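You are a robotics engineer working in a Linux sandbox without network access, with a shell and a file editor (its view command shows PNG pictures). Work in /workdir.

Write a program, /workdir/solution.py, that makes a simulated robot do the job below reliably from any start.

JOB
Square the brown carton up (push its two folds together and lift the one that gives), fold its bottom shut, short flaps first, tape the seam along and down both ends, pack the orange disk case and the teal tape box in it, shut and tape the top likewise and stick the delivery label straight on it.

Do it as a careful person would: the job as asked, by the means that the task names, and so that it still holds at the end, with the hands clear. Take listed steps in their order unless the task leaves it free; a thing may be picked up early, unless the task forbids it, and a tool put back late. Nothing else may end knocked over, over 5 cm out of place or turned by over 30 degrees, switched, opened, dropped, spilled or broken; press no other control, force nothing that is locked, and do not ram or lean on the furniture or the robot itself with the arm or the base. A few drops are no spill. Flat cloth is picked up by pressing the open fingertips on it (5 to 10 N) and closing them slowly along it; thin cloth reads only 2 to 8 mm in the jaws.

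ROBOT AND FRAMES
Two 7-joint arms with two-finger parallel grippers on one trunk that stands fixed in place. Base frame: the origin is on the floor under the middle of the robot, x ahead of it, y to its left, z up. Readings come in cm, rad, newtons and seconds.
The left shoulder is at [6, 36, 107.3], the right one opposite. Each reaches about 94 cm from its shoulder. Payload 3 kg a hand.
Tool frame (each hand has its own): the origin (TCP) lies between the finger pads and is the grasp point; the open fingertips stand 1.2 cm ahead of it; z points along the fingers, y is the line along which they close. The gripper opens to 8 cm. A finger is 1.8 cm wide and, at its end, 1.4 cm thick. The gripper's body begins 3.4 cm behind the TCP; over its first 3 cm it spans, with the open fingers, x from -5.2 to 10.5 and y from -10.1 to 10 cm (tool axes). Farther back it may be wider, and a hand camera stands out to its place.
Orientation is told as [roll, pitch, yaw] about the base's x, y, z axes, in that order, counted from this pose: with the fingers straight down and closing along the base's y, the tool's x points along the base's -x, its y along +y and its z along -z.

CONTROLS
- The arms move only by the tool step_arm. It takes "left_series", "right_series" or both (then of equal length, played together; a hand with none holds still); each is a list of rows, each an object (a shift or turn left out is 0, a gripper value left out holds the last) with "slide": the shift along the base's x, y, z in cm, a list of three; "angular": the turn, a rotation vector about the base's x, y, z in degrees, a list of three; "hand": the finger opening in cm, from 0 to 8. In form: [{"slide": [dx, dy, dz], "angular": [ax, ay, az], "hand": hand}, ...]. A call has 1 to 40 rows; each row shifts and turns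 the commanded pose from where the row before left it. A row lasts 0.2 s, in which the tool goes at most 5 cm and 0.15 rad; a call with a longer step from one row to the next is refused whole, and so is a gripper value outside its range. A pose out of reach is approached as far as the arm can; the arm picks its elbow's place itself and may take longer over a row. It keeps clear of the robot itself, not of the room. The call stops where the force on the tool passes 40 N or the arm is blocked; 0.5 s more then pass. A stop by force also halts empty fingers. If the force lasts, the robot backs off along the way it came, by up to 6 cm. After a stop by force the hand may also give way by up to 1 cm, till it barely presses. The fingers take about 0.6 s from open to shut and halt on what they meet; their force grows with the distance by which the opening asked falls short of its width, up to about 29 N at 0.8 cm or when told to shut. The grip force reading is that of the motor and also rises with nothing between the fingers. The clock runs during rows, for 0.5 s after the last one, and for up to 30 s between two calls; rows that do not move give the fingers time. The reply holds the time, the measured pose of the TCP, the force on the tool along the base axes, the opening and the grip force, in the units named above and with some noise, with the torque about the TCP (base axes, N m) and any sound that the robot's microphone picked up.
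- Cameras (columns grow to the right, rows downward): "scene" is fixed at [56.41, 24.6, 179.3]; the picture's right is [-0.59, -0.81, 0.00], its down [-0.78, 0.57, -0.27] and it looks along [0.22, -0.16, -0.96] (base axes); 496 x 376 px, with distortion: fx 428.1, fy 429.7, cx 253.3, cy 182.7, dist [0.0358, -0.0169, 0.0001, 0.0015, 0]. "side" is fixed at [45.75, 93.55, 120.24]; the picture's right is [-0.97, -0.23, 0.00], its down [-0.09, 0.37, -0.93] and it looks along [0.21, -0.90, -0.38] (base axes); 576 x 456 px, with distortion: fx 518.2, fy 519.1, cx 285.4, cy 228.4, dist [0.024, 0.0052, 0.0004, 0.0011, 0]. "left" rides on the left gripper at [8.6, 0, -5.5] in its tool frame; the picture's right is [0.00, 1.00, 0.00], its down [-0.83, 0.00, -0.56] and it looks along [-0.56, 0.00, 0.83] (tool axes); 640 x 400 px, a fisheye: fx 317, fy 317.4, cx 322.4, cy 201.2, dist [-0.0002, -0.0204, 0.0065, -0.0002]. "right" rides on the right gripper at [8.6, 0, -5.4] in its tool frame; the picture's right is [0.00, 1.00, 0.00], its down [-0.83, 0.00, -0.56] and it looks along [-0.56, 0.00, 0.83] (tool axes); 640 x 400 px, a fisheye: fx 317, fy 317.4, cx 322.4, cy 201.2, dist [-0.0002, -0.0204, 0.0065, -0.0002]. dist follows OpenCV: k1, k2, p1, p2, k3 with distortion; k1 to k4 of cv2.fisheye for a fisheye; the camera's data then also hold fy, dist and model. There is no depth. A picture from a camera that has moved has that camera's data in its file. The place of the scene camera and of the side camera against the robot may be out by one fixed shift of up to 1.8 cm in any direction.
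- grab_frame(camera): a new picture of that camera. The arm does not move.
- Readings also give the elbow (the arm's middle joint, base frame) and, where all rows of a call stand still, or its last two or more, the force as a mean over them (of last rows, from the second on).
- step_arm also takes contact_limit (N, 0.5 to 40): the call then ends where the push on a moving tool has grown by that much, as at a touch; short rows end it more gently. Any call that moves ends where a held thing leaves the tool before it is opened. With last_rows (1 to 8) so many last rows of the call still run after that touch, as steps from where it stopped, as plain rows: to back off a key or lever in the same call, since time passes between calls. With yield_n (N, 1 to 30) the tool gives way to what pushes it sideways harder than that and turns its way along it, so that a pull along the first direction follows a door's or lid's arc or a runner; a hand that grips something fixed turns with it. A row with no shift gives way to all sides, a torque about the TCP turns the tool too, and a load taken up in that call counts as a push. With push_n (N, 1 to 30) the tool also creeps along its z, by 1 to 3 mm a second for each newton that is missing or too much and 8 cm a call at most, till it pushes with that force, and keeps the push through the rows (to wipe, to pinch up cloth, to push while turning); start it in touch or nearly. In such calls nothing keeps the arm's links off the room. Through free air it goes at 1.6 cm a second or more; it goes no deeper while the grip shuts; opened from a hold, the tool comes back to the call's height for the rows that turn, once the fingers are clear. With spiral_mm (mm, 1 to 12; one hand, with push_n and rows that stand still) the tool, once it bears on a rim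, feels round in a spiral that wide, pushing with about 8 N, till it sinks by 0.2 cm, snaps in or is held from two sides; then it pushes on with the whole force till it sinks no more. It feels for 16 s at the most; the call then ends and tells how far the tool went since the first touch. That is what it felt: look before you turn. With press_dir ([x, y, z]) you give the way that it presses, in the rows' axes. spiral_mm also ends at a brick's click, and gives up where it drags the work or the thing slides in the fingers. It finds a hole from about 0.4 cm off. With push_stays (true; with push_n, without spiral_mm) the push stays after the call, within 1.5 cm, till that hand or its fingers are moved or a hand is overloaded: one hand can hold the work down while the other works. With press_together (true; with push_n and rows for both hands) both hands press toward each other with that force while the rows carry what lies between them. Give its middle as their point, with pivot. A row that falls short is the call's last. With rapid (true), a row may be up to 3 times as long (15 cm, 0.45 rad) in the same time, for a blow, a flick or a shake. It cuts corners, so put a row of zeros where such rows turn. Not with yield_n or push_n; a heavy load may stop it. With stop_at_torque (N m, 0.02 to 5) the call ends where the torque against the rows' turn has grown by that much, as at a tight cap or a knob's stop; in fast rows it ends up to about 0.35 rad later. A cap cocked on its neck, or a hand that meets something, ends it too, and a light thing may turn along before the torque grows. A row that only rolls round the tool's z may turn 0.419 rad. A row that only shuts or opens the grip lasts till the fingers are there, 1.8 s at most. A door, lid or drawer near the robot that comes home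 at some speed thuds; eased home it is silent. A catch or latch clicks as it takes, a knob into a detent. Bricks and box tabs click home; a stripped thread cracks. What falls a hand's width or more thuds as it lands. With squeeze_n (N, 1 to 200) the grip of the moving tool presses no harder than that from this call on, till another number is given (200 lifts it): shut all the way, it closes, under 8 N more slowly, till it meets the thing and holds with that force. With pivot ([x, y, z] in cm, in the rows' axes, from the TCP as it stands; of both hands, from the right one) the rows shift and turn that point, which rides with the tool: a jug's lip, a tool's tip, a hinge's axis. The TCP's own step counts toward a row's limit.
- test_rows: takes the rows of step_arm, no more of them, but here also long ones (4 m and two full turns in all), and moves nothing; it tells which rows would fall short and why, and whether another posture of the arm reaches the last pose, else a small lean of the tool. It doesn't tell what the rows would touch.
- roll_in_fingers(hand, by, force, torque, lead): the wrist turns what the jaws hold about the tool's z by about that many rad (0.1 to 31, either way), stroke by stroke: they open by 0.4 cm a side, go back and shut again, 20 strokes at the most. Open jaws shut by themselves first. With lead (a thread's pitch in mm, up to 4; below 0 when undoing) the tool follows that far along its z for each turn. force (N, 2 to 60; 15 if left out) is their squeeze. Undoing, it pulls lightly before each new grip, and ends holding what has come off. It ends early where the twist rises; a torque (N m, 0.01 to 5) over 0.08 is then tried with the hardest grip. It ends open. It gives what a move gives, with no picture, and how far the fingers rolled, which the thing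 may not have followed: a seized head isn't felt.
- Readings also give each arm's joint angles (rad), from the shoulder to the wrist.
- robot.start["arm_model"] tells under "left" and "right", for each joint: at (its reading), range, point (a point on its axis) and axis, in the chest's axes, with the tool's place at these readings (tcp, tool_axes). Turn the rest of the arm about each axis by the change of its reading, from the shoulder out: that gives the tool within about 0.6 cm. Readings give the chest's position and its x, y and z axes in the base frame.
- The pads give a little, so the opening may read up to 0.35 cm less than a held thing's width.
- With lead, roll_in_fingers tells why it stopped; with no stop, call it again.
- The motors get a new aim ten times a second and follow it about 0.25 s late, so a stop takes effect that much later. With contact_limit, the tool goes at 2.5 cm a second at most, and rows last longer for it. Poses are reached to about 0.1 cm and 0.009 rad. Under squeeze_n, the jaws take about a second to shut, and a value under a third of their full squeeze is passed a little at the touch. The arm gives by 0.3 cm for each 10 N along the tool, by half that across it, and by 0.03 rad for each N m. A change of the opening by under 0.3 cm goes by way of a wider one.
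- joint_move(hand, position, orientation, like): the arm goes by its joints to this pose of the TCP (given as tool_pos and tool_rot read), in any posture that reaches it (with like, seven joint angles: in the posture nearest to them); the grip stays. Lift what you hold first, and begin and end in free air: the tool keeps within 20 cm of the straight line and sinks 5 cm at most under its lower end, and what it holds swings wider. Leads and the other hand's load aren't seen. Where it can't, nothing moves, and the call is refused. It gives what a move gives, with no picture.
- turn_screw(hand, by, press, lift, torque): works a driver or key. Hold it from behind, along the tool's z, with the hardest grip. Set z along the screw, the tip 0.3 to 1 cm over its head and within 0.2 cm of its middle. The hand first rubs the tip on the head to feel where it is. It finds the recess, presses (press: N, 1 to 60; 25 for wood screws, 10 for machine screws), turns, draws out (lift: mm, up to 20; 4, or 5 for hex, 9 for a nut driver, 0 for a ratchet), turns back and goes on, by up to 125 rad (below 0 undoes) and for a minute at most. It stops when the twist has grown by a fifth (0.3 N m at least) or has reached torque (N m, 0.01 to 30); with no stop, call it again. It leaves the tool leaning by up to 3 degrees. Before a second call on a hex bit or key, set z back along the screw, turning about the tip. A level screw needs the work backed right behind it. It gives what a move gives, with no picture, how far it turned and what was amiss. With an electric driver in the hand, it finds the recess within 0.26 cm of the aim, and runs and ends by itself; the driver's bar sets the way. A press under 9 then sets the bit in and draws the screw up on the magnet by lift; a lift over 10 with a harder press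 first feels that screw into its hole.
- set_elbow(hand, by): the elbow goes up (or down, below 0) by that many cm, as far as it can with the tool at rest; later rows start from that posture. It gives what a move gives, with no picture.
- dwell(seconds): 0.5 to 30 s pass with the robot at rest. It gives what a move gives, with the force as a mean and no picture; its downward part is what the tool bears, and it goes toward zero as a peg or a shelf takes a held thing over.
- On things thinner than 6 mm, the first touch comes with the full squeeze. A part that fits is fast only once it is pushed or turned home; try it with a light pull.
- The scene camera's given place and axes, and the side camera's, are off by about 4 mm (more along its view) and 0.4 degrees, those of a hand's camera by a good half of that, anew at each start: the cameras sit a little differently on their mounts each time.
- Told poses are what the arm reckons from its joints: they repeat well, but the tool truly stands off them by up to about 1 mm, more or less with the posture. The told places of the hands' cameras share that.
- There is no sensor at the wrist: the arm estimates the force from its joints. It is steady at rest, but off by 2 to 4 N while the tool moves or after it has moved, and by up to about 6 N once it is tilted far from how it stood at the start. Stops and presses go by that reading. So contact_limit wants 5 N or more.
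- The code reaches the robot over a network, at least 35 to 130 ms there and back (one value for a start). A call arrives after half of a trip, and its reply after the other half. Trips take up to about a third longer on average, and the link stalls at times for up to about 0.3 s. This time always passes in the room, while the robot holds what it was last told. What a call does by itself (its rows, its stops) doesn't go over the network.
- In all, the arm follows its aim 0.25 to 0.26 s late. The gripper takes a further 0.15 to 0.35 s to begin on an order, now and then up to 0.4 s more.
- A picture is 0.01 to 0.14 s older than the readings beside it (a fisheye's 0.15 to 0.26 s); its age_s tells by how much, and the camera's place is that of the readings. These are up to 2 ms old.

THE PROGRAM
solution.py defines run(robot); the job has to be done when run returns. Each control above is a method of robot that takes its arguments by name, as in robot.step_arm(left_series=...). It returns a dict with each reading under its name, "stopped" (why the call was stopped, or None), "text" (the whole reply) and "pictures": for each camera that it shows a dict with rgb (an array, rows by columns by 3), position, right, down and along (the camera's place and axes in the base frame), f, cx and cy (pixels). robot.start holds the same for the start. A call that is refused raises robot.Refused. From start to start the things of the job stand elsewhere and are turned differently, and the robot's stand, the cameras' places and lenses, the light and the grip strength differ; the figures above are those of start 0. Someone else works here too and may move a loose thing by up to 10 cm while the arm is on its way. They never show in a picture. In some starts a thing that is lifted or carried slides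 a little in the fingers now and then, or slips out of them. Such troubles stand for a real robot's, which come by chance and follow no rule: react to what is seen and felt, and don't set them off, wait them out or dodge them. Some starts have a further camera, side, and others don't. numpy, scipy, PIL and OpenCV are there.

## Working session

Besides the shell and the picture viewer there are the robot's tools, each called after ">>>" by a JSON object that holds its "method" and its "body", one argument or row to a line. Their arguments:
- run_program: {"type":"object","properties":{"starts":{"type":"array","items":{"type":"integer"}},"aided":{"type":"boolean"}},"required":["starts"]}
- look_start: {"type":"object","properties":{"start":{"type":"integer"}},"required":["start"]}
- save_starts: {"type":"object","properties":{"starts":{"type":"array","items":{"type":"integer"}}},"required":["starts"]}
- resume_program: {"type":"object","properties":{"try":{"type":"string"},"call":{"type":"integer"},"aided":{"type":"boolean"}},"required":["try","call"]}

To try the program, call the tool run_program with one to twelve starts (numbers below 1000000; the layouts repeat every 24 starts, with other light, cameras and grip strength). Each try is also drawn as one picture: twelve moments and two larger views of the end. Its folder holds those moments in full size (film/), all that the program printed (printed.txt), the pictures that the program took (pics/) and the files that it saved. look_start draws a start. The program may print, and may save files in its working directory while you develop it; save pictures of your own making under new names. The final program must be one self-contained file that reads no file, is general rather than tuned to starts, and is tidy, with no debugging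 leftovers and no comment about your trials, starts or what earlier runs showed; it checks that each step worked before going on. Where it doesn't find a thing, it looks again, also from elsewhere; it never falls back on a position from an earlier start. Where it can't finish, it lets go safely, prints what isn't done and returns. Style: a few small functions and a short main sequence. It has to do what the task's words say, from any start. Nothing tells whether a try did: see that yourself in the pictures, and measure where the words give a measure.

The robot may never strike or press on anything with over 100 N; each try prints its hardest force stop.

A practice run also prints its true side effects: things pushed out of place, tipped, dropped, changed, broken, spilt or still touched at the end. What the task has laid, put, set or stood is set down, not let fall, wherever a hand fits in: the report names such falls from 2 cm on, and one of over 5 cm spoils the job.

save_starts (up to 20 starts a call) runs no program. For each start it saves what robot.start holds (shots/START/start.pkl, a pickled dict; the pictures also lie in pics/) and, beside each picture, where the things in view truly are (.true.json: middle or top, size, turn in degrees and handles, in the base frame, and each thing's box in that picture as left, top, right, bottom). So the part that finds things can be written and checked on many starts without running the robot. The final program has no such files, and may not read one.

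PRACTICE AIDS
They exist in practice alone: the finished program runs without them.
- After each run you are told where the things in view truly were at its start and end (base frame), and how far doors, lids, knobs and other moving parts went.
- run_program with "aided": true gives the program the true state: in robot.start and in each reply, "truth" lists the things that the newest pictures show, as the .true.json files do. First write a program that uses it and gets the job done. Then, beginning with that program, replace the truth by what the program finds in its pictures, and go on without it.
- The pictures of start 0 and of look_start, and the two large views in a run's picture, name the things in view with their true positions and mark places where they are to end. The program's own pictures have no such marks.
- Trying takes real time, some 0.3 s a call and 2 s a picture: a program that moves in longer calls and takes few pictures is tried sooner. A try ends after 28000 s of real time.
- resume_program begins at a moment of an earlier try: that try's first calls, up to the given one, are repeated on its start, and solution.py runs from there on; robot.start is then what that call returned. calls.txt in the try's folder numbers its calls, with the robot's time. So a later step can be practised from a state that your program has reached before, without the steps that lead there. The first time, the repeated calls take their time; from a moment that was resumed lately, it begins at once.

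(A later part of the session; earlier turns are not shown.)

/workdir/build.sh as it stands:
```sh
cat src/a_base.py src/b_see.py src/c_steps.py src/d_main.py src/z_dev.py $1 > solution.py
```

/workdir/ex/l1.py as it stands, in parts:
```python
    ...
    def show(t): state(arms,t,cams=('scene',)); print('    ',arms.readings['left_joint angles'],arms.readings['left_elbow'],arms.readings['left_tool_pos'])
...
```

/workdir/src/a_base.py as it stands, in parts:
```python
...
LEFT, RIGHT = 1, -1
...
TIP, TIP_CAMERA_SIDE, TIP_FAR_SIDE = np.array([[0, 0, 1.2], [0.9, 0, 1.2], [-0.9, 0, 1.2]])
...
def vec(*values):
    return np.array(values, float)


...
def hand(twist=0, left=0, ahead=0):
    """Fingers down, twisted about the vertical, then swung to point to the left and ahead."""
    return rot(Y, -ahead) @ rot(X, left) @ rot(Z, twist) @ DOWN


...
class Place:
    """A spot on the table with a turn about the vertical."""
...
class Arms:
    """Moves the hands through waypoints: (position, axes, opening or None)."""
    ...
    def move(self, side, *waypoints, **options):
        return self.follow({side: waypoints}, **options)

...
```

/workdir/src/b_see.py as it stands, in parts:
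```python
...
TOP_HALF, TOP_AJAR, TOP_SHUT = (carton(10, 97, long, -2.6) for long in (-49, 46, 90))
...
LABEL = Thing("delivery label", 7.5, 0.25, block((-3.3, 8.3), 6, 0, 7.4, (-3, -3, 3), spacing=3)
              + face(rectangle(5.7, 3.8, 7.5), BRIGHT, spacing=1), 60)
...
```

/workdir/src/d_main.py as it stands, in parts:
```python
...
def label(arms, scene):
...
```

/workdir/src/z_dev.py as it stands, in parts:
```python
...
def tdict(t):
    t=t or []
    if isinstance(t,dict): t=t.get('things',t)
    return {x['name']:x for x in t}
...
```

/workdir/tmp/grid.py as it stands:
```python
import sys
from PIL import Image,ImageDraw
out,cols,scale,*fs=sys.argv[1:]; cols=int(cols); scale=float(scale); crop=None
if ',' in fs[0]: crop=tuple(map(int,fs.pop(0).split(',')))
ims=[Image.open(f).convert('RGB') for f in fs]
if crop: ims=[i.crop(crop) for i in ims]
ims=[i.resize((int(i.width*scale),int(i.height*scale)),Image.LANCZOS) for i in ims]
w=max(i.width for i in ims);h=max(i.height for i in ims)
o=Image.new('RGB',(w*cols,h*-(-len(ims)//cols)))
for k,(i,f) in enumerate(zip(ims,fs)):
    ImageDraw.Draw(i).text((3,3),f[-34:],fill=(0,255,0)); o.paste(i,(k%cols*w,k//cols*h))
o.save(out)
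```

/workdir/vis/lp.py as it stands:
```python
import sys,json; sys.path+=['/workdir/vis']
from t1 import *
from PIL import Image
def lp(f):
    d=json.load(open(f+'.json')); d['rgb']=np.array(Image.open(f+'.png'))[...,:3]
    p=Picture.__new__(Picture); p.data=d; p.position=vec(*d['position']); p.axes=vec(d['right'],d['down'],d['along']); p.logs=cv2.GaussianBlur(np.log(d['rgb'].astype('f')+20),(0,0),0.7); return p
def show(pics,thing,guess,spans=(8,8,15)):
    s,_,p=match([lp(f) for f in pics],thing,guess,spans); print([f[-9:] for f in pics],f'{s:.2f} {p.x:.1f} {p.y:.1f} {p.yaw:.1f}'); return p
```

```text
start 126: the program ran to its end; ended at 967 s after 405 calls; force stops 0; side effects: none; picture: runs/091_start126/film.png
truly, at the start (base frame, cm): brown carton middle [63.7, -25.6, 75.2], turned -90.0 degrees; orange disk case middle [63.6, -2.3, 76.7], turned -152.0 degrees; brown carton inside top [59.5, -25.6, 82.8], turned -90.0 degrees; teal tape box middle [78.0, 4.1, 76.2], turned -118.0 degrees; delivery label middle [89.6, -5.3, 82.5], turned -70.0 degrees; brown carton back bottom flap middle [55.2, -40.7, 76.1], turned to 0.0 degrees (shut 90.0, open 0.0); brown carton right bottom flap middle [55.6, -43.7, 75.4], turned to -0.0 degrees (shut 90.0, open 0.0); brown carton back wall middle [63.8, -40.6, 76.1], turned to 178.0 degrees (shut 90.0, open 0.0); brown carton right wall middle [63.9, -43.6, 75.4], turned to 2.0 degrees (shut 90.0, open 0.0); brown carton front bottom flap middle [55.1, -25.7, 75.2], turned to 0.0 degrees (shut 90.0, open 0.0); brown carton left bottom flap middle [55.4, -22.7, 75.8], turned to 0.0 degrees (shut 90.0, open 0.0); brown carton left wall middle [63.7, -22.6, 75.8], turned to 2.0 degrees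 (shut 90.0, open 0.0); brown carton back top flap middle [72.5, -40.5, 76.1], turned to 0.0 degrees (shut 90.0, open 0.0); brown carton right top flap middle [72.1, -43.5, 75.4], turned to -0.0 degrees (shut 90.0, open 0.0); brown carton front top flap middle [72.4, -25.5, 75.2], turned to 0.0 degrees (shut 90.0, open 0.0); brown carton left top flap middle [71.9, -22.5, 75.8], turned to 0.0 degrees (shut 90.0, open 0.0)
truly, at the end (base frame, cm): brown carton middle [65.5, -39.8, 80.0], turned -179.0 degrees; orange disk case middle [65.1, -31.0, 77.1], turned 1.0 degrees; brown carton inside top [65.5, -32.1, 75.8], turned -179.0 degrees; teal tape box middle [65.1, -31.2, 80.0], turned -179.0 degrees; delivery label middle [65.1, -35.7, 85.0], turned -89.0 degrees; brown carton back top flap middle [64.8, -28.2, 84.8], turned to 90.3 degrees (shut 90.0, open 0.0); brown carton front top flap middle [65.5, -36.0, 84.8], turned to 90.4 degrees (shut 90.0, open 0.0); brown carton right top flap middle [58.2, -32.0, 84.0], turned to 96.7 degrees (shut 90.0, open 0.0); brown carton back wall middle [64.7, -24.4, 80.0], turned to 92.6 degrees (shut 90.0, open 0.0); brown carton right wall middle [54.4, -32.2, 80.0], turned to 87.4 degrees (shut 90.0, open 0.0); brown carton left top flap middle [72.1, -32.2, 83.8], turned to 99.1 degrees (shut 90.0, open 0.0); brown carton right bottom flap middle [58.3, -32.0, 75.8], turned to 93.8 degrees (shut 90.0, open 0.0); brown carton back bottom flap middle [64.8, -28.3, 75.2], turned to 89.9 degrees (shut 90.0, open 0.0); brown carton front bottom flap middle [65.5, -36.0, 75.2], turned to 89.9 degrees (shut 90.0, open 0.0); brown carton left wall middle [75.8, -32.0, 80.0], turned to 87.4 degrees (shut 90.0, open 0.0);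 brown carton left bottom flap middle [72.0, -32.2, 75.6], turned to 89.7 degrees (shut 90.0, open 0.0)
truly, parts that move: brown carton back bottom flap turns from 90 (shut) to 0 (open) degrees: 0 at the start, 0 to 90.5 on the way, 89.9 at the end; brown carton right bottom flap turns from 90 (shut) to 0 (open) degrees: -0 at the start, -0 to 164.3 on the way, 93.8 at the end; brown carton back wall turns from 90 (shut) to 0 (open) degrees: 178 at the start, 45 to 178 on the way, 92.6 at the end; brown carton right wall turns from 90 (shut) to 0 (open) degrees: 2 at the start, 2 to 135 on the way, 87.4 at the end; brown carton front bottom flap turns from 90 (shut) to 0 (open) degrees: 0 at the start, -2 to 90.5 on the way, 89.9 at the end; brown carton left bottom flap turns from 90 (shut) to 0 (open) degrees: 0 at the start, 0 to 164.6 on the way, 89.7 at the end; brown carton left wall turns from 90 (shut) to 0 (open) degrees: 2 at the start, 2 to 135 on the way, 87.4 at the end; brown carton back top flap turns from 90 (shut) to 0 (open) degrees: 0 at the start, -98.6 to 90.5 on the way, 90.3 at the end

start 127: the program ran to its end; ended at 931 s after 400 calls; force stops 0; side effects: none; picture: runs/091_start127/film.png
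truly, at the start (base frame, cm): orange disk case middle [80.4, 36.3, 76.7], turned 29.0 degrees; brown carton inside top [70.7, -2.3, 82.8], turned -101.0 degrees; teal tape box middle [67.7, 19.4, 76.2], turned -76.0 degrees; delivery label middle [92.5, 28.5, 82.5], turned -81.0 degrees; brown carton back bottom flap middle [63.4, -16.1, 76.1], turned to 0.0 degrees (shut 90.0, open 0.0); brown carton right bottom flap middle [63.2, -19.1, 75.4], turned to -0.0 degrees (shut 90.0, open 0.0); brown carton back wall middle [71.9, -17.8, 76.1], turned to 178.0 degrees (shut 90.0, open 0.0); brown carton right wall middle [71.3, -20.8, 75.4], turned to 2.0 degrees (shut 90.0, open 0.0); brown carton front bottom flap middle [66.4, -1.4, 75.2], turned to 0.0 degrees (shut 90.0, open 0.0); brown carton left bottom flap middle [67.4, 1.5, 75.8], turned to 0.0 degrees (shut 90.0, open 0.0); brown carton back top flap middle [80.3, -19.5, 76.1], turned to 0.0 degrees (shut 90.0, open 0.0); brown carton left wall middle [75.4, -0.2, 75.8], turned to 2.0 degrees (shut 90.0, open 0.0); brown carton right top flap middle [79.3, -22.4, 75.4], turned to -0.0 degrees (shut 90.0, open 0.0); brown carton front top flap middle [83.3, -4.8, 75.2], turned to 0.0 degrees (shut 90.0, open 0.0); brown carton left top flap middle [83.5, -1.8, 75.8], turned to 0.0 degrees (shut 90.0, open 0.0); red tape gun middle [86.8, -32.6, 77.9], turned 0.0 degrees
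truly, at the end (base frame, cm): brown carton middle [68.6, -11.5, 80.0], turned 178.0 degrees; orange disk case middle [68.6, -2.7, 77.2], turned -3.0 degrees; brown carton inside top [68.9, -3.8, 75.8], turned 178.0 degrees; teal tape box middle [68.4, -2.7, 80.1], turned 177.0 degrees; delivery label middle [68.7, -0.4, 85.0], turned -92.0 degrees; brown carton back top flap middle [68.4, 0.0, 84.8], turned to 90.3 degrees (shut 90.0, open 0.0); brown carton front top flap middle [68.8, -7.7, 84.8], turned to 90.5 degrees (shut 90.0, open 0.0); brown carton right top flap middle [61.7, -3.4, 84.0], turned to 96.0 degrees (shut 90.0, open 0.0); brown carton back wall middle [68.6, 3.9, 80.0], turned to 92.6 degrees (shut 90.0, open 0.0); brown carton right wall middle [57.9, -3.4, 80.0], turned to 87.4 degrees (shut 90.0, open 0.0); brown carton left top flap middle [75.5, -4.3, 83.7], turned to 100.1 degrees (shut 90.0, open 0.0); brown carton right bottom flap middle [61.7, -3.4, 75.8], turned to 93.8 degrees (shut 90.0, open 0.0); brown carton back bottom flap middle [68.4, 0.0, 75.2], turned to 90.0 degrees (shut 90.0, open 0.0); brown carton front bottom flap middle [68.8, -7.7, 75.2], turned to 90.0 degrees (shut 90.0, open 0.0); brown carton left wall middle [79.3, -4.3, 80.0], turned to 87.4 degrees (shut 90.0, open 0.0); brown carton left bottom flap middle [75.5, -4.3, 75.5], turned to 89.7 degrees (shut 90.0, open 0.0)
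truly, parts that move: brown carton back bottom flap turns from 90 (shut) to 0 (open) degrees: 0 at the start, 0 to 90.5 on the way, 90 at the end; brown carton right bottom flap turns from 90 (shut) to 0 (open) degrees: -0 at the start, -0 to 164.1 on the way, 93.8 at the end; brown carton back wall turns from 90 (shut) to 0 (open) degrees: 178 at the start, 45 to 178 on the way, 92.6 at the end; brown carton right wall turns from 90 (shut) to 0 (open) degrees: 2 at the start, 2 to 135 on the way, 87.4 at the end; brown carton front bottom flap turns from 90 (shut) to 0 (open) degrees: 0 at the start, -2 to 90.5 on the way, 90 at the end; brown carton left bottom flap turns from 90 (shut) to 0 (open) degrees: 0 at the start, 0 to 163.7 on the way, 89.7 at the end; brown carton back top flap turns from 90 (shut) to 0 (open) degrees: 0 at the start, -97.9 to 90.5 on the way, 90.3 at the end; brown carton left wall turns from 90 (shut) to 0 (open) degrees: 2 at the start, 2 to 135 on the way, 87.4 at the end
slide: the fingertips met nothing

start 128: the program ran to its end; ended at 933 s after 395 calls; force stops 0; side effects: none; picture: runs/091_start128/film.png
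truly, at the start (base frame, cm): brown carton middle [74.1, -16.2, 75.2], turned -81.0 degrees; orange disk case middle [61.3, 18.7, 76.7], turned 106.0 degrees; brown carton inside top [69.9, -16.8, 82.8], turned -81.0 degrees; teal tape box middle [73.9, 11.1, 76.2], turned 3.0 degrees; delivery label middle [89.8, 8.0, 82.5], turned -88.0 degrees; brown carton back bottom flap middle [67.8, -32.3, 76.1], turned to 0.0 degrees (shut 90.0, open 0.0); brown carton right bottom flap middle [68.7, -35.2, 75.4], turned to -0.0 degrees (shut 90.0, open 0.0); brown carton front bottom flap middle [65.5, -17.5, 75.2], turned to 0.0 degrees (shut 90.0, open 0.0); brown carton left bottom flap middle [65.5, -14.4, 75.8], turned to 0.0 degrees (shut 90.0, open 0.0); brown carton back wall middle [76.4, -31.0, 76.1], turned to 178.0 degrees (shut 90.0, open 0.0); brown carton left wall middle [73.6, -13.2, 75.8], turned to 2.0 degrees (shut 90.0, open 0.0); label feeder middle [92.4, 8.1, 78.7], turned -88.0 degrees; red tape gun middle [71.4, -48.9, 77.9], turned -6.0 degrees; brown carton back top flap middle [84.9, -29.7, 76.1], turned to 0.0 degrees (shut 90.0, open 0.0); brown carton right top flap middle [85.0, -32.7, 75.4], turned to -0.0 degrees (shut 90.0, open 0.0); brown carton front top flap middle [82.6, -14.8, 75.2], turned to 0.0 degrees (shut 90.0, open 0.0)
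truly, at the end (base frame, cm): brown carton middle [65.4, -14.7, 80.0], turned -179.0 degrees; orange disk case middle [65.0, -6.1, 77.1], turned 0.0 degrees; brown carton inside top [65.3, -7.0, 75.8], turned -179.0 degrees; teal tape box middle [65.0, -6.1, 79.9], turned 180.0 degrees; delivery label middle [64.8, -3.3, 85.0], turned -90.0 degrees; brown carton back top flap middle [64.7, -3.2, 84.8], turned to 90.4 degrees (shut 90.0, open 0.0); brown carton front top flap middle [65.4, -10.9, 84.8], turned to 90.4 degrees (shut 90.0, open 0.0); brown carton right top flap middle [58.1, -6.9, 83.9], turned to 97.4 degrees (shut 90.0, open 0.0); brown carton back wall middle [64.6, 0.6, 80.0], turned to 92.6 degrees (shut 90.0, open 0.0); brown carton right wall middle [54.3, -7.1, 80.0], turned to 87.4 degrees (shut 90.0, open 0.0); brown carton left top flap middle [71.9, -7.1, 83.9], turned to 98.2 degrees (shut 90.0, open 0.0); brown carton right bottom flap middle [58.1, -6.9, 75.8], turned to 94.1 degrees (shut 90.0, open 0.0); brown carton back bottom flap middle [64.7, -3.2, 75.2], turned to 90.0 degrees (shut 90.0, open 0.0); brown carton front bottom flap middle [65.4, -10.9, 75.2], turned to 90.0 degrees (shut 90.0, open 0.0); brown carton left wall middle [75.7, -6.9, 80.0], turned to 87.4 degrees (shut 90.0, open 0.0); brown carton left bottom flap middle [71.9, -7.1, 75.9], turned to 94.4 degrees (shut 90.0, open 0.0)
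truly, parts that move: brown carton back bottom flap turns from 90 (shut) to 0 (open) degrees: 0 at the start, 0 to 90.5 on the way, 90 at the end; brown carton right bottom flap turns from 90 (shut) to 0 (open) degrees: -0 at the start, -0 to 163.6 on the way, 94.1 at the end; brown carton front bottom flap turns from 90 (shut) to 0 (open) degrees: 0 at the start, -2 to 90.5 on the way, 90 at the end; brown carton left bottom flap turns from 90 (shut) to 0 (open) degrees: 0 at the start, 0 to 164.4 on the way, 94.4 at the end; brown carton back wall turns from 90 (shut) to 0 (open) degrees: 178 at the start, 45 to 178 on the way, 92.6 at the end; brown carton left wall turns from 90 (shut) to 0 (open) degrees: 2 at the start, 2 to 135 on the way, 87.4 at the end; brown carton back top flap turns from 90 (shut) to 0 (open) degrees: 0 at the start, -99.6 to 90.5 on the way, 90.4 at the end; brown carton right top flap turns from 90 (shut) to 0 (open) degrees: -0 at the start, -51.5 to 164.2 on the way, 97.4 at the end

start 129: the program ran to its end; ended at 920 s after 386 calls; force stops 0; side effects: none; picture: runs/091_start129/film.png
truly, at the start (base frame, cm): brown carton middle [69.2, -6.5, 75.2], turned -62.0 degrees; orange disk case middle [70.4, 31.3, 76.7], turned -46.0 degrees; brown carton inside top [65.5, -8.5, 82.8], turned -62.0 degrees; teal tape box middle [61.7, 11.4, 76.2], turned 82.0 degrees; delivery label middle [84.6, 27.5, 82.5], turned -107.0 degrees; brown carton left bottom flap middle [60.5, -7.7, 75.8], turned to 0.0 degrees (shut 90.0, open 0.0); brown carton front bottom flap middle [61.6, -10.5, 75.2], turned to 0.0 degrees (shut 90.0, open 0.0); brown carton left wall middle [67.8, -3.9, 75.8], turned to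 2.0 degrees (shut 90.0, open 0.0); brown carton back bottom flap middle [68.6, -23.8, 76.1], turned to 0.0 degrees (shut 90.0, open 0.0); brown carton right bottom flap middle [70.3, -26.3, 75.4], turned to -0.0 degrees (shut 90.0, open 0.0); brown carton back wall middle [76.2, -19.8, 76.1], turned to 178.0 degrees (shut 90.0, open 0.0); brown carton left top flap middle [75.1, 0.0, 75.8], turned to 0.0 degrees (shut 90.0, open 0.0); brown carton front top flap middle [76.9, -2.5, 75.2], turned to 0.0 degrees (shut 90.0, open 0.0); brown carton back top flap middle [83.8, -15.8, 76.1], turned to 0.0 degrees (shut 90.0, open 0.0); red tape gun middle [74.9, -38.2, 77.9], turned 14.0 degrees
truly, at the end (base frame, cm): brown carton middle [66.9, -14.6, 80.0], turned -177.0 degrees; orange disk case middle [66.2, -5.8, 77.2], turned -177.0 degrees; brown carton inside top [66.5, -7.0, 75.8], turned -177.0 degrees; teal tape box middle [66.1, -6.0, 80.1], turned 3.0 degrees; delivery label middle [65.9, -3.3, 85.0], turned -88.0 degrees; brown carton back top flap middle [65.7, -3.1, 84.8], turned to 90.4 degrees (shut 90.0, open 0.0); brown carton front top flap middle [66.7, -10.8, 84.8], turned to 90.5 degrees (shut 90.0, open 0.0); brown carton right top flap middle [59.3, -7.2, 84.0], turned to 96.6 degrees (shut 90.0, open 0.0); brown carton back wall middle [65.5, 0.7, 80.0], turned to 92.6 degrees (shut 90.0, open 0.0); brown carton right wall middle [55.5, -7.5, 80.0], turned to 87.4 degrees (shut 90.0, open 0.0); brown carton left top flap middle [73.1, -6.8, 83.7], turned to 100.2 degrees (shut 90.0, open 0.0); brown carton right bottom flap middle [59.3, -7.2, 75.9], turned to 94.4 degrees (shut 90.0, open 0.0); brown carton back bottom flap middle [65.7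, -3.2, 75.2], turned to 90.0 degrees (shut 90.0, open 0.0); brown carton front bottom flap middle [66.7, -10.8, 75.2], turned to 90.0 degrees (shut 90.0, open 0.0); brown carton left wall middle [76.8, -6.5, 80.0], turned to 87.4 degrees (shut 90.0, open 0.0); brown carton left bottom flap middle [73.0, -6.8, 75.5], turned to 89.7 degrees (shut 90.0, open 0.0)
truly, parts that move: brown carton left bottom flap turns from 90 (shut) to 0 (open) degrees: 0 at the start, 0 to 162.2 on the way, 89.7 at the end; brown carton front bottom flap turns from 90 (shut) to 0 (open) degrees: 0 at the start, -2 to 90.5 on the way, 90 at the end; brown carton left wall turns from 90 (shut) to 0 (open) degrees: 2 at the start, 2 to 135 on the way, 87.4 at the end; brown carton back bottom flap turns from 90 (shut) to 0 (open) degrees: 0 at the start, 0 to 90.5 on the way, 90 at the end; brown carton right bottom flap turns from 90 (shut) to 0 (open) degrees: -0 at the start, -0 to 165 on the way, 94.4 at the end; brown carton back wall turns from 90 (shut) to 0 (open) degrees: 178 at the start, 45 to 178 on the way, 92.6 at the end; brown carton left top flap turns from 90 (shut) to 0 (open) degrees: 0 at the start, -46.8 to 168.6 on the way, 100.2 at the end; brown carton front top flap turns from 90 (shut) to 0 (open) degrees: 0 at the start, -98.1 to 90.6 on the way, 90.5 at the end

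start 130: the program ran to its end; ended at 929 s after 408 calls; force stops 0; side effects: none; picture: runs/091_start130/film.png
truly, at the start (base frame, cm): brown carton middle [63.9, -12.0, 75.2], turned -91.0 degrees; orange disk case middle [75.8, 10.1, 76.7], turned -53.0 degrees; brown carton inside top [59.7, -11.9, 82.8], turned -91.0 degrees; teal tape box middle [63.5, 20.0, 76.2], turned 64.0 degrees; delivery label middle [90.0, 5.5, 82.5], turned -104.0 degrees; brown carton back bottom flap middle [54.9, -26.8, 76.1], turned to 0.0 degrees (shut 90.0, open 0.0); brown carton back wall middle [63.5, -27.0, 76.1], turned to 178.0 degrees (shut 90.0, open 0.0); brown carton front bottom flap middle [55.2, -11.8, 75.2], turned to 0.0 degrees (shut 90.0, open 0.0); brown carton left bottom flap middle [55.7, -8.8, 75.8], turned to 0.0 degrees (shut 90.0, open 0.0); brown carton left wall middle [63.9, -9.0, 75.8], turned to 2.0 degrees (shut 90.0, open 0.0); brown carton back top flap middle [72.2, -27.2, 76.1], turned to 0.0 degrees (shut 90.0, open 0.0); brown carton front top flap middle [72.5, -12.2, 75.2], turned to 0.0 degrees (shut 90.0, open 0.0); brown carton left top flap middle [72.2, -9.1, 75.8], turned to 0.0 degrees (shut 90.0, open 0.0); red tape gun middle [72.8, -47.0, 77.9], turned 14.0 degrees
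truly, at the end (base frame, cm): brown carton middle [65.8, -14.8, 80.0], turned -180.0 degrees; orange disk case middle [65.3, -6.4, 77.0], turned 180.0 degrees; brown carton inside top [65.7, -7.1, 75.8], turned -180.0 degrees; teal tape box middle [65.4, -6.2, 79.9], turned 0.0 degrees; delivery label middle [65.0, -3.4, 85.0], turned -90.0 degrees; brown carton back top flap middle [65.1, -3.3, 84.8], turned to 90.4 degrees (shut 90.0, open 0.0); brown carton front top flap middle [65.7, -11.0, 84.8], turned to 90.4 degrees (shut 90.0, open 0.0); brown carton right top flap middle [58.5, -7.0, 83.9], turned to 97.1 degrees (shut 90.0, open 0.0); brown carton back wall middle [65.1, 0.5, 80.0], turned to 92.6 degrees (shut 90.0, open 0.0); brown carton right wall middle [54.7, -7.1, 80.0], turned to 87.4 degrees (shut 90.0, open 0.0); brown carton left top flap middle [72.3, -7.3, 83.8], turned to 99.4 degrees (shut 90.0, open 0.0); brown carton back bottom flap middle [65.1, -3.3, 75.2], turned to 90.0 degrees (shut 90.0, open 0.0); brown carton front bottom flap middle [65.7, -11.0, 75.2], turned to 90.0 degrees (shut 90.0, open 0.0); brown carton left wall middle [76.1, -7.1, 80.0], turned to 87.4 degrees (shut 90.0, open 0.0); brown carton left bottom flap middle [72.3, -7.3, 75.6], turned to 89.9 degrees (shut 90.0, open 0.0); red tape gun middle [73.1, -46.9, 77.9], turned 14.0 degrees
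truly, parts that move: brown carton back bottom flap turns from 90 (shut) to 0 (open) degrees: 0 at the start, 0 to 90.5 on the way, 90 at the end; brown carton back wall turns from 90 (shut) to 0 (open) degrees: 178 at the start, 45 to 178 on the way, 92.6 at the end; brown carton front bottom flap turns from 90 (shut) to 0 (open) degrees: 0 at the start, -2 to 90.5 on the way, 90 at the end; brown carton left bottom flap turns from 90 (shut) to 0 (open) degrees: 0 at the start, 0 to 165.2 on the way, 89.9 at the end; brown carton left wall turns from 90 (shut) to 0 (open) degrees: 2 at the start, 2 to 135 on the way, 87.4 at the end; brown carton back top flap turns from 90 (shut) to 0 (open) degrees: 0 at the start, -97.6 to 90.5 on the way, 90.4 at the end; brown carton front top flap turns from 90 (shut) to 0 (open) degrees: 0 at the start, -97.3 to 90.6 on the way, 90.4 at the end; brown carton left top flap turns from 90 (shut) to 0 (open) degrees: 0 at the start, -50.4 to 167.4 on the way, 99.4 at the end
slide: the fingertips met nothing

start 131: the program ran to its end; ended at 916 s after 387 calls; force stops 0; side effects: none; picture: runs/091_start131/film.png
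truly, at the start (base frame, cm): brown carton middle [67.2, -17.0, 75.2], turned -81.0 degrees; orange disk case middle [62.8, 19.8, 76.7], turned 4.0 degrees; brown carton inside top [63.0, -17.6, 82.8], turned -81.0 degrees; teal tape box middle [61.0, 3.1, 76.2], turned -39.0 degrees; delivery label middle [82.2, 13.2, 82.5], turned -64.0 degrees; brown carton back bottom flap middle [60.9, -33.1, 76.1], turned to 0.0 degrees (shut 90.0, open 0.0); brown carton right bottom flap middle [61.8, -36.0, 75.4], turned to -0.0 degrees (shut 90.0, open 0.0); brown carton front bottom flap middle [58.7, -18.3, 75.2], turned to 0.0 degrees (shut 90.0, open 0.0); brown carton left bottom flap middle [58.6, -15.2, 75.8], turned to 0.0 degrees (shut 90.0, open 0.0); brown carton back wall middle [69.5, -31.8, 76.1], turned to 178.0 degrees (shut 90.0, open 0.0); brown carton right wall middle [69.9, -34.8, 75.4], turned to 2.0 degrees (shut 90.0, open 0.0); brown carton left wall middle [66.8, -14.0, 75.8], turned to 2.0 degrees (shut 90.0, open 0.0); label feeder middle [84.5, 14.3, 78.7], turned -64.0 degrees
truly, at the end (base frame, cm): brown carton middle [64.0, -17.5, 80.0], turned -180.0 degrees; orange disk case middle [63.6, -8.9, 77.2], turned 179.0 degrees; brown carton inside top [64.0, -9.8, 75.8], turned -180.0 degrees; teal tape box middle [63.7, -8.9, 80.1], turned 179.0 degrees; delivery label middle [63.7, -6.4, 85.0], turned -90.0 degrees; brown carton back top flap middle [63.3, -6.0, 84.8], turned to 90.4 degrees (shut 90.0, open 0.0); brown carton front top flap middle [64.0, -13.7, 84.8], turned to 90.5 degrees (shut 90.0, open 0.0); brown carton right top flap middle [56.7, -9.7, 83.9], turned to 97.1 degrees (shut 90.0, open 0.0); brown carton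 back wall middle [63.3, -2.1, 80.0], turned to 92.6 degrees (shut 90.0, open 0.0); brown carton right wall middle [52.9, -9.8, 80.0], turned to 87.4 degrees (shut 90.0, open 0.0); brown carton left top flap middle [70.6, -10.0, 83.7], turned to 100.1 degrees (shut 90.0, open 0.0); brown carton right bottom flap middle [56.7, -9.7, 75.9], turned to 95.2 degrees (shut 90.0, open 0.0); brown carton back bottom flap middle [63.3, -6.0, 75.2], turned to 90.0 degrees (shut 90.0, open 0.0); brown carton front bottom flap middle [64.0, -13.7, 75.2], turned to 90.0 degrees (shut 90.0, open 0.0); brown carton left wall middle [74.3, -9.8, 80.0], turned to 87.4 degrees (shut 90.0, open 0.0); brown carton left bottom flap middle [70.5, -10.0, 75.5], turned to 89.7 degrees (shut 90.0, open 0.0)
truly, parts that move: brown carton back bottom flap turns from 90 (shut) to 0 (open) degrees: 0 at the start, 0 to 90.5 on the way, 90 at the end; brown carton right bottom flap turns from 90 (shut) to 0 (open) degrees: -0 at the start, -0 to 166.4 on the way, 95.2 at the end; brown carton front bottom flap turns from 90 (shut) to 0 (open) degrees: 0 at the start, -2 to 90.5 on the way, 90 at the end; brown carton left bottom flap turns from 90 (shut) to 0 (open) degrees: 0 at the start, 0 to 163.5 on the way, 89.7 at the end; brown carton back wall turns from 90 (shut) to 0 (open) degrees: 178 at the start, 45 to 178 on the way, 92.6 at the end; brown carton right wall turns from 90 (shut) to 0 (open) degrees: 2 at the start, 2 to 135 on the way, 87.4 at the end; brown carton left wall turns from 90 (shut) to 0 (open) degrees: 2 at the start, 2 to 135 on the way, 87.4 at the end; brown carton right top flap turns from 90 (shut) to 0 (open) degrees: -0 at the start, -53.3 to 163.6 on the way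, 97.1 at the end
```

```bash
cd /workdir; ls runs/091_start120/pics | grep png | tail -32 | tr '\n' ' '; sed -n 325,400p runs/091_start120/calls.txt | tr '\n' ';'; cd vis && python3 check.py ../runs/091_start*; cp ../tmp/o.png ../tmp/check091.png
```

```text
319_left.png 320_right.png 324_right.png 327_right.png 330_right.png 368_right.png 371_right.png 374_left.png 375_right.png 380_left.png 385_right.png 390_left.png 395_left.png 438_left.png 439_right.png 442_left.png 443_right.png 447_left.png 450_left.png 451_right.png 456_left.png 459_left.png 460_right.png 464_left.png 467_left.png 468_right.png 472_left.png 475_left.png 476_right.png 481_left.png 484_left.png 485_right.png 325 780.3 s dwell;326 780.4 s grab_frame;327 794.5 s step_arm;328 795.6 s dwell;329 795.7 s grab_frame;330 795.9 s grab_frame;331 801.8 s step_arm;332 804.5 s step_arm;333 805.6 s dwell;334 805.7 s grab_frame;335 807.3 s step_arm;336 810.4 s step_arm;337 816.8 s step_arm;338 817.9 s dwell;339 818.0 s grab_frame;340 820.0 s step_arm;341 825.0 s step_arm;342 828.1 s step_arm;343 829.2 s dwell;344 829.3 s grab_frame;345 830.5 s step_arm;346 835.0 s step_arm;347 836.4 s set_elbow;348 837.5 s dwell;349 837.6 s grab_frame;350 839.8 s step_arm;351 842.0 s step_arm;352 843.9 s step_arm;353 845.5 s step_arm;354 850.5 s step_arm;355 851.5 s step_arm;356 853.9 s step_arm;357 857.9 s step_arm;358 860.2 s step_arm;359 862.2 s step_arm;360 865.4 s step_arm;361 869.4 s step_arm;362 871.1 s step_arm;363 873.7 s step_arm;364 874.7 s step_arm;365 877.3 s step_arm;366 878.3 s step_arm;367 880.9 s step_arm;368 881.9 s step_arm;369 884.5 s step_arm;370 885.5 s step_arm;371 888.1 s step_arm;372 889.1 s step_arm;373 891.7 s step_arm;374 893.6 s step_arm;375 896.2 s step_arm;376 897.2 s step_arm;377 899.8 s step_arm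;378 900.8 s step_arm;379 903.4 s step_arm;380 904.4 s step_arm;381 907.0 s step_arm;382 908.0 s step_arm;383 910.6 s step_arm;384 911.6 s step_arm;385 914.2 s step_arm;386 915.8 s step_arm;387 917.9 s step_arm;388 921.2 s step_arm;389 922.3 s dwell;390 922.4 s grab_frame;391 922.6 s grab_frame;392 926.6 s step_arm;393 927.7 s dwell;394 927.8 s grab_frame;395 928.0 s grab_frame;396 930.6 s step_arm;397 932.8 s step_arm;398 933.9 s dwell;399 934.0 s grab_frame;400 937.6 s step_arm;
```

View /workdir/tmp/check091.png

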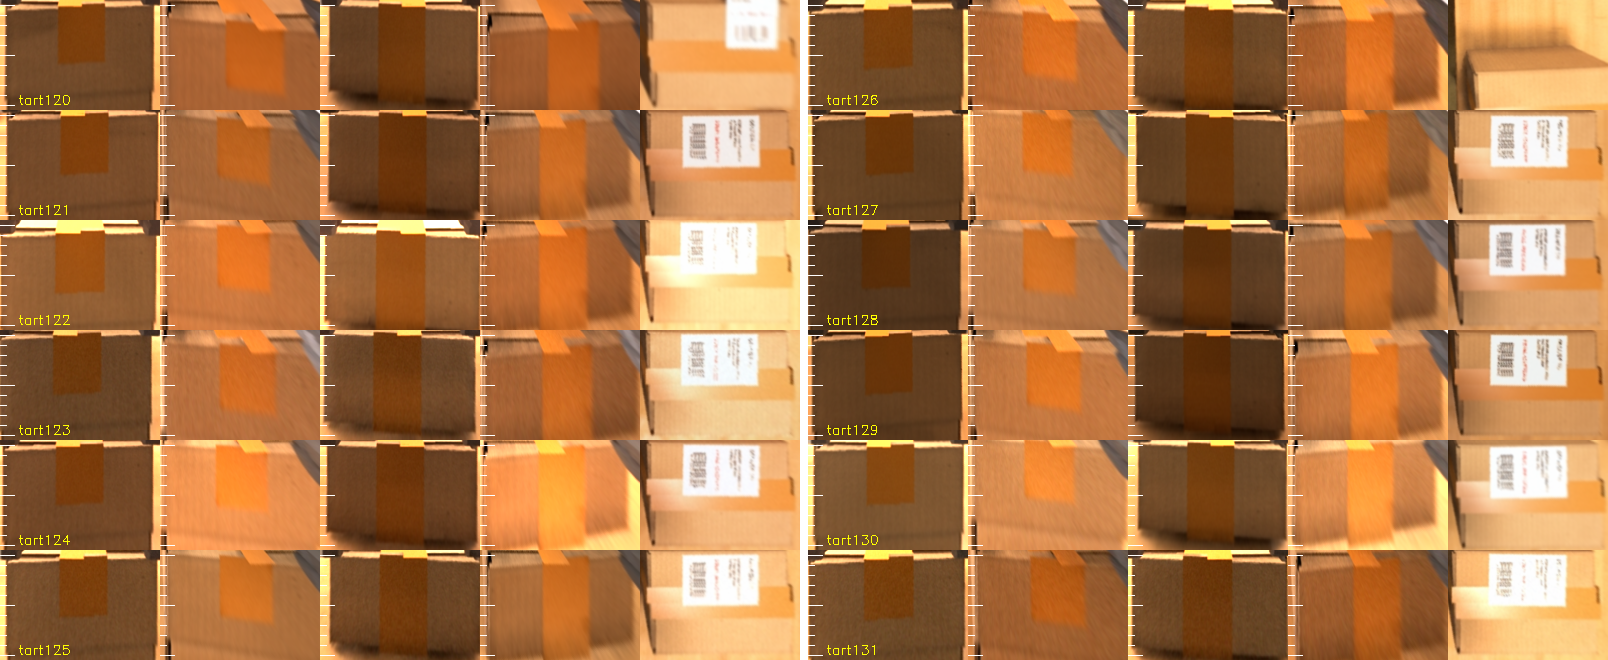

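View /workdir/runs/091_start120/film.png

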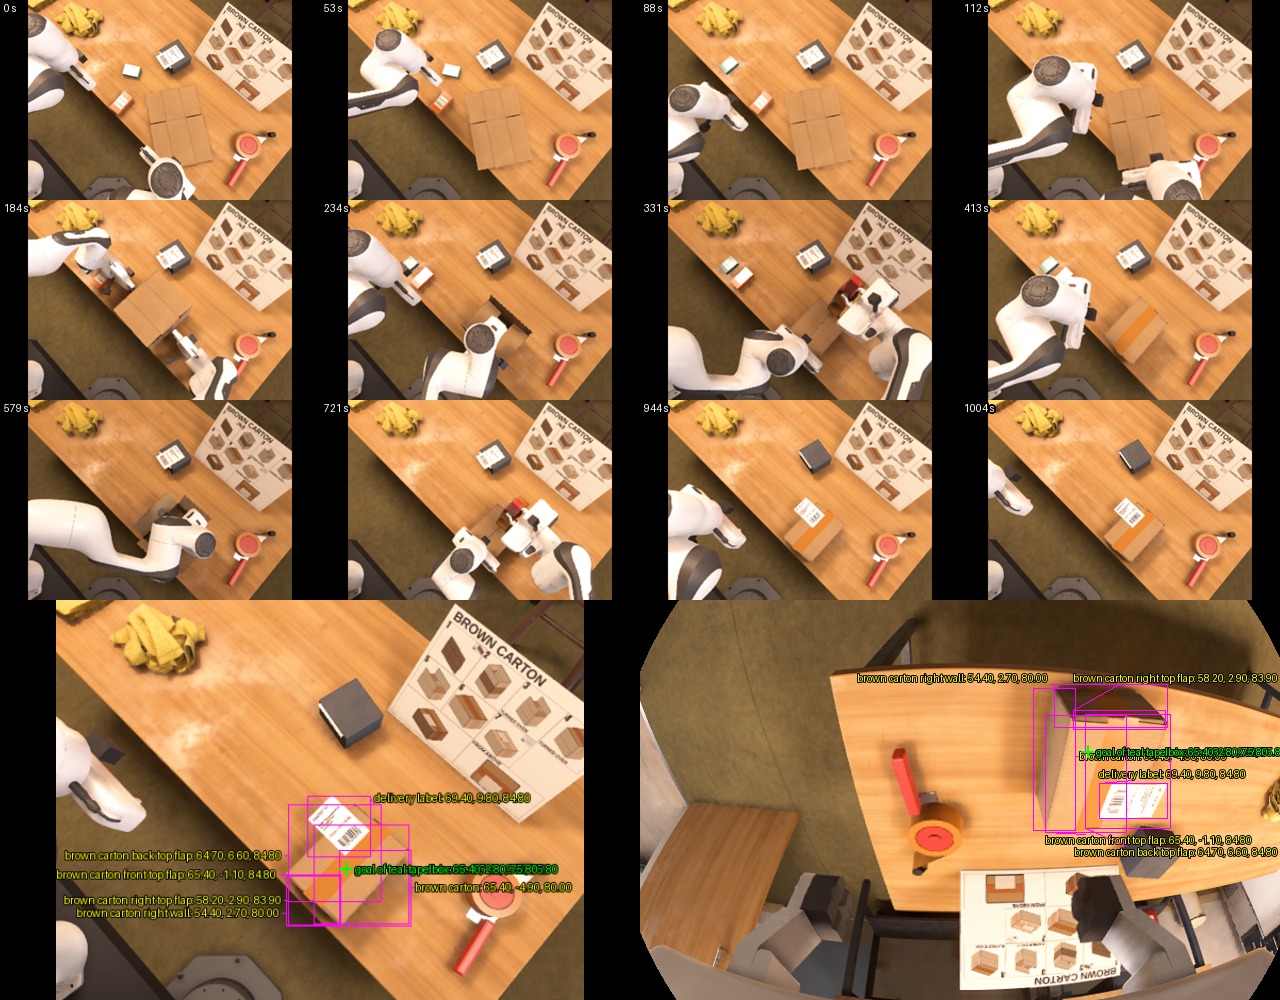

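```bash
cd /workdir/vis; python3 -c "
from lp import *
P='/workdir/runs/091_start120/pics/'
show([P+f for f in ['374_left','375_right']], TOP_SHUT, Place(65,3), (12,12,45))
p=show([P+'390_left'], LABEL, Place(89.5,28,-13), (12,12,60))
show([P+'395_left'], LABEL, p, (12,12,20))
"; cd ..; cat ex/l1.py; sed -n 60,103p src/z_dev.py; python3 tmp/grid.py tmp/o.png 2 1 runs/091_start120/pics/{390_left,395_left,442_left,443_right}.png
```

```text
['/374_left', '375_right'] 0.53 64.8 2.2 -0.5
['/390_left'] 0.63 89.4 27.8 -12.6
['/395_left'] 0.61 89.2 28.2 -13.0
def run(robot):
    arms=Arms(robot); box=Place(66.9,-10.7,-.8); label=Place(91.3,7.6,14); side=LEFT
    make_room(arms,RIGHT,box)
    def pose(x, height, opening=None): return label.pose(vec(x - 5.7, 0, 7.5 + height), hand(-90 * side, 0, 45), opening, TIP)
    def show(t): state(arms,t,cams=('scene',)); print('    ',arms.readings['left_joint angles'],arms.readings['left_elbow'],arms.readings['left_tool_pos'])
    arms.move(side, pose(-5, 18, 8), pose(-2, 8)); show('above')
    print(arms.call('set_elbow',hand='left',by=8)['text'][:200]); show('elbow')
    last_look(arms, side, LABEL, label)
    arms.move(side, pose(-2, 7, 2.8), pose(-2, 0), step=1.5); show('down')
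    arms.move(side, pose(1.9, 0), step=0.5); show('in')
    arms.move(side, pose(2.1, 1.9), step=0.3)
    arms.grip(side, 200)
    arms.move(side, pose(2.4, 3.5), pose(4.5, 8), pose(2, 11), step=0.5)
    arms.move(side, pose(-4, 16)); show('off')
    stick_label(arms,side,box); show('stuck')
    if T:
        try: true,note=from_truth(T,LABEL if thing is STUCK_LABEL else thing,place)
        except Exception: note='no truth'
    if thing is STUCK_LABEL and true: true.yaw=wrap(true.yaw,180)
    err=f"e {place.x-true.x:.1f} {place.y-true.y:.1f} {place.yaw-true.yaw:.0f}" if true else ''
    if new:
        print(f"{COUNT[0]} #{CALLS[0]} {key} {fmt(place)} s{score:.2f} {err} {note}",file=LOOKS,flush=True)
        pickle.dump(([{**p.data,'position':p.position,'told':p.data['position'],'cam':p.cam,'tool':p.tool,'rgb':cv2.imencode('.png',p.data['rgb'])[1]} for p in pics],
            dict(T=T,guess=vars(guess),true=true and vars(true),found=vars(place),score=score,note=note,key=key)),open(f"look{COUNT[0]:02d}_{key}.pkl",'wb'))
    else: print(f"      {key} {fmt(place)} s{score:.2f} {err if spans[0]>20 else ''}",file=LOOKS,flush=True)
    return score,thing,place
LOOKS=open('looks.txt','w')
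CALLS=[0]; LOG=open('moves.txt','w')
_call=Arms.call
def call(s,name,**k):
    r=_call(s,name,**k); CALLS[0]+=1
    if name!='grab_frame':
        f=sys._getframe(1)
        while f.f_code.co_name in('follow','move','both','grip','release','roll','settle'): f=f.f_back
        L=s.readings
        print(f"#{CALLS[0]} {f.f_code.co_name}:{f.f_lineno} t{L['time_s']}",*[f"| {h[0]} p{L[h+'_tool_pos']} F{L[h+'_contact_force']} o{L[h+'_opening']} g{L[h+'_grip_force']:.0f}".replace(', ',' ') for h in ('left','right')],r.get('heard') or '',(r['stopped'] or '')[:110],file=LOG,flush=True)
        open('texts.txt','a').write(f"#{CALLS[0]} {r['text']}\n")
        if 'out of reach' in r['text']: print('   REACH',f.f_code.co_name,f.f_lineno,[l[:170] for l in r['text'].split(chr(10)) if 'out of reach' in l])
    return r
Arms.call=call
_back=back_off
def back_off(arms):
    e=sys.exc_info()
    if e[2]: print('   at',f'#{CALLS[0]}',[f'{f.name}:{f.lineno}' for f in traceback.extract_tb(e[2])][1:-1])
    _back(arms)
def state(arms,tag,thing=None,cams=('scene','side')):
    T={}
    for c in cams:
        try: T.update(tdict(arms.call('grab_frame',camera=c).get('truth')))
        except arms.robot.Refused: pass
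    try: p,note=from_truth(T,thing or TOP_SHUT,Place(0,0))
    except Exception: p,note=Place(0,0),'no truth'
    print(tag,f'#{CALLS[0]}',f'{p.x:.2f} {p.y:.2f} {p.yaw:.1f}',note,'FL',arms.read(LEFT,'contact_force'),'FR',arms.read(RIGHT,'contact_force'),flush=True)
    return p
_trd=tape_runs_down; ENDS=[0]
def tape_runs_down(arms,box,top,side):
    r=_trd(arms,box,top,side); p=PICS[-1]; ENDS[0]+=1; print('   tail',side,r,file=LOOKS,flush=True)
    pickle.dump(([{**p.data,'position':p.position,'told':p.data['position'],'cam':p.cam,'tool':p.tool,'rgb':cv2.imencode('.png',p.data['rgb'])[1]}],dict(found=vars(box),top=top)),open(f"ends{ENDS[0]}.pkl",'wb'))
    return r
```

View /workdir/tmp/o.png

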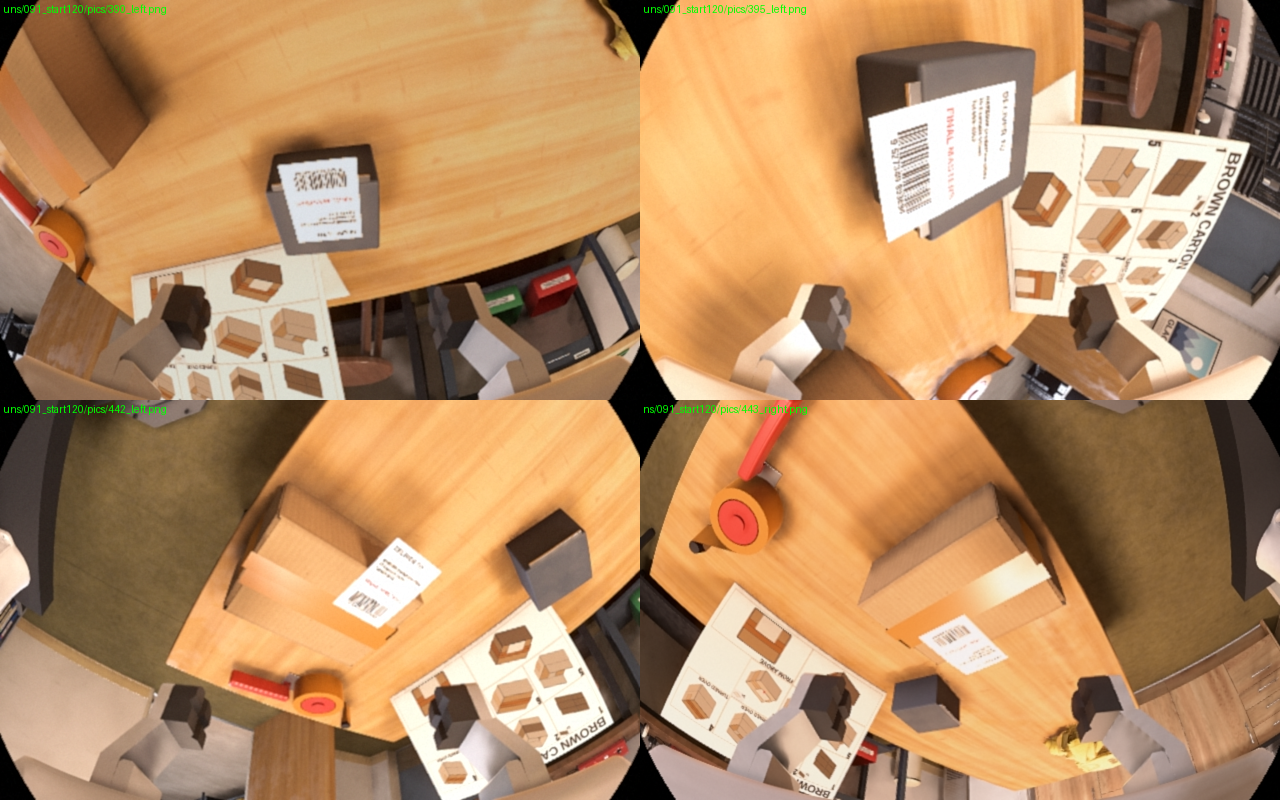

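```bash
cd /workdir; cat > ex/l2.py <<'EOF'
def run(robot):
    arms=Arms(robot); box=Place(64.8,2.2,-.5); label=Place(89.4,27.8,-12.6); side=LEFT
    def pose(x, height, opening=None): return label.pose(vec(x - 5.7, 0, 7.5 + height), hand(-90 * side, 0, 45), opening, TIP)
    n=[0]
    def show(t):
        T={}
        for c in ('scene','side','left','right'):
            try: r=arms.robot.grab_frame(camera=c)
            except arms.robot.Refused: continue
            T.update(tdict(r.get('truth'))); cv2.imwrite(f's{n[0]}_{c}.png',r['pictures'][c]['rgb'][...,::-1])
        l=T.get('delivery label') or {}
        print(n[0],t,l.get('centre'),l.get('yaw'),'tool',arms.readings['left_tool_pos'],arms.readings['left_opening'],arms.readings['left_contact_force'],arms.heard.split(),flush=True); n[0]+=1
    def lay(x, height, opening=0):
        finger = TIP - Y * side * opening / 2
        return box.pose(vec(x - 5.7, 3.6 * side, 10 + height), hand(-90 * side, 0, 40), opening, finger)
    show('grip')
    arms.move(side, pose(2.4, 3.5), pose(4.5, 8), pose(2, 11), step=0.5); show('peeled')
    arms.move(side, pose(-4, 16)); show('off')
    arms.move(side, lay(5.5, 13), lay(5.5, 9)); show('above')
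    arms.move(side, lay(5.3, 8), lay(3, 5), lay(2.2, 2.8), step=0.5); show('laid')
    arms.move(side, lay(2.2, 0.8), step=0.2, contact_limit=8); show('touch')
    low = arms.aim[side][0][2] - lay(0, 0)[0][2]
    arms.move(side, *[lay(2.2, low, opening / 2) for opening in range(1, 7)], step=0.3); show('open')
    arms.move(side, lay(-1.5, low, 3), step=0.3); show('out')
    arms.move(side, lay(-3, 9, 3)); show('up')
EOF
sh build.sh ex/l2.py
```

```text
(no output)
```

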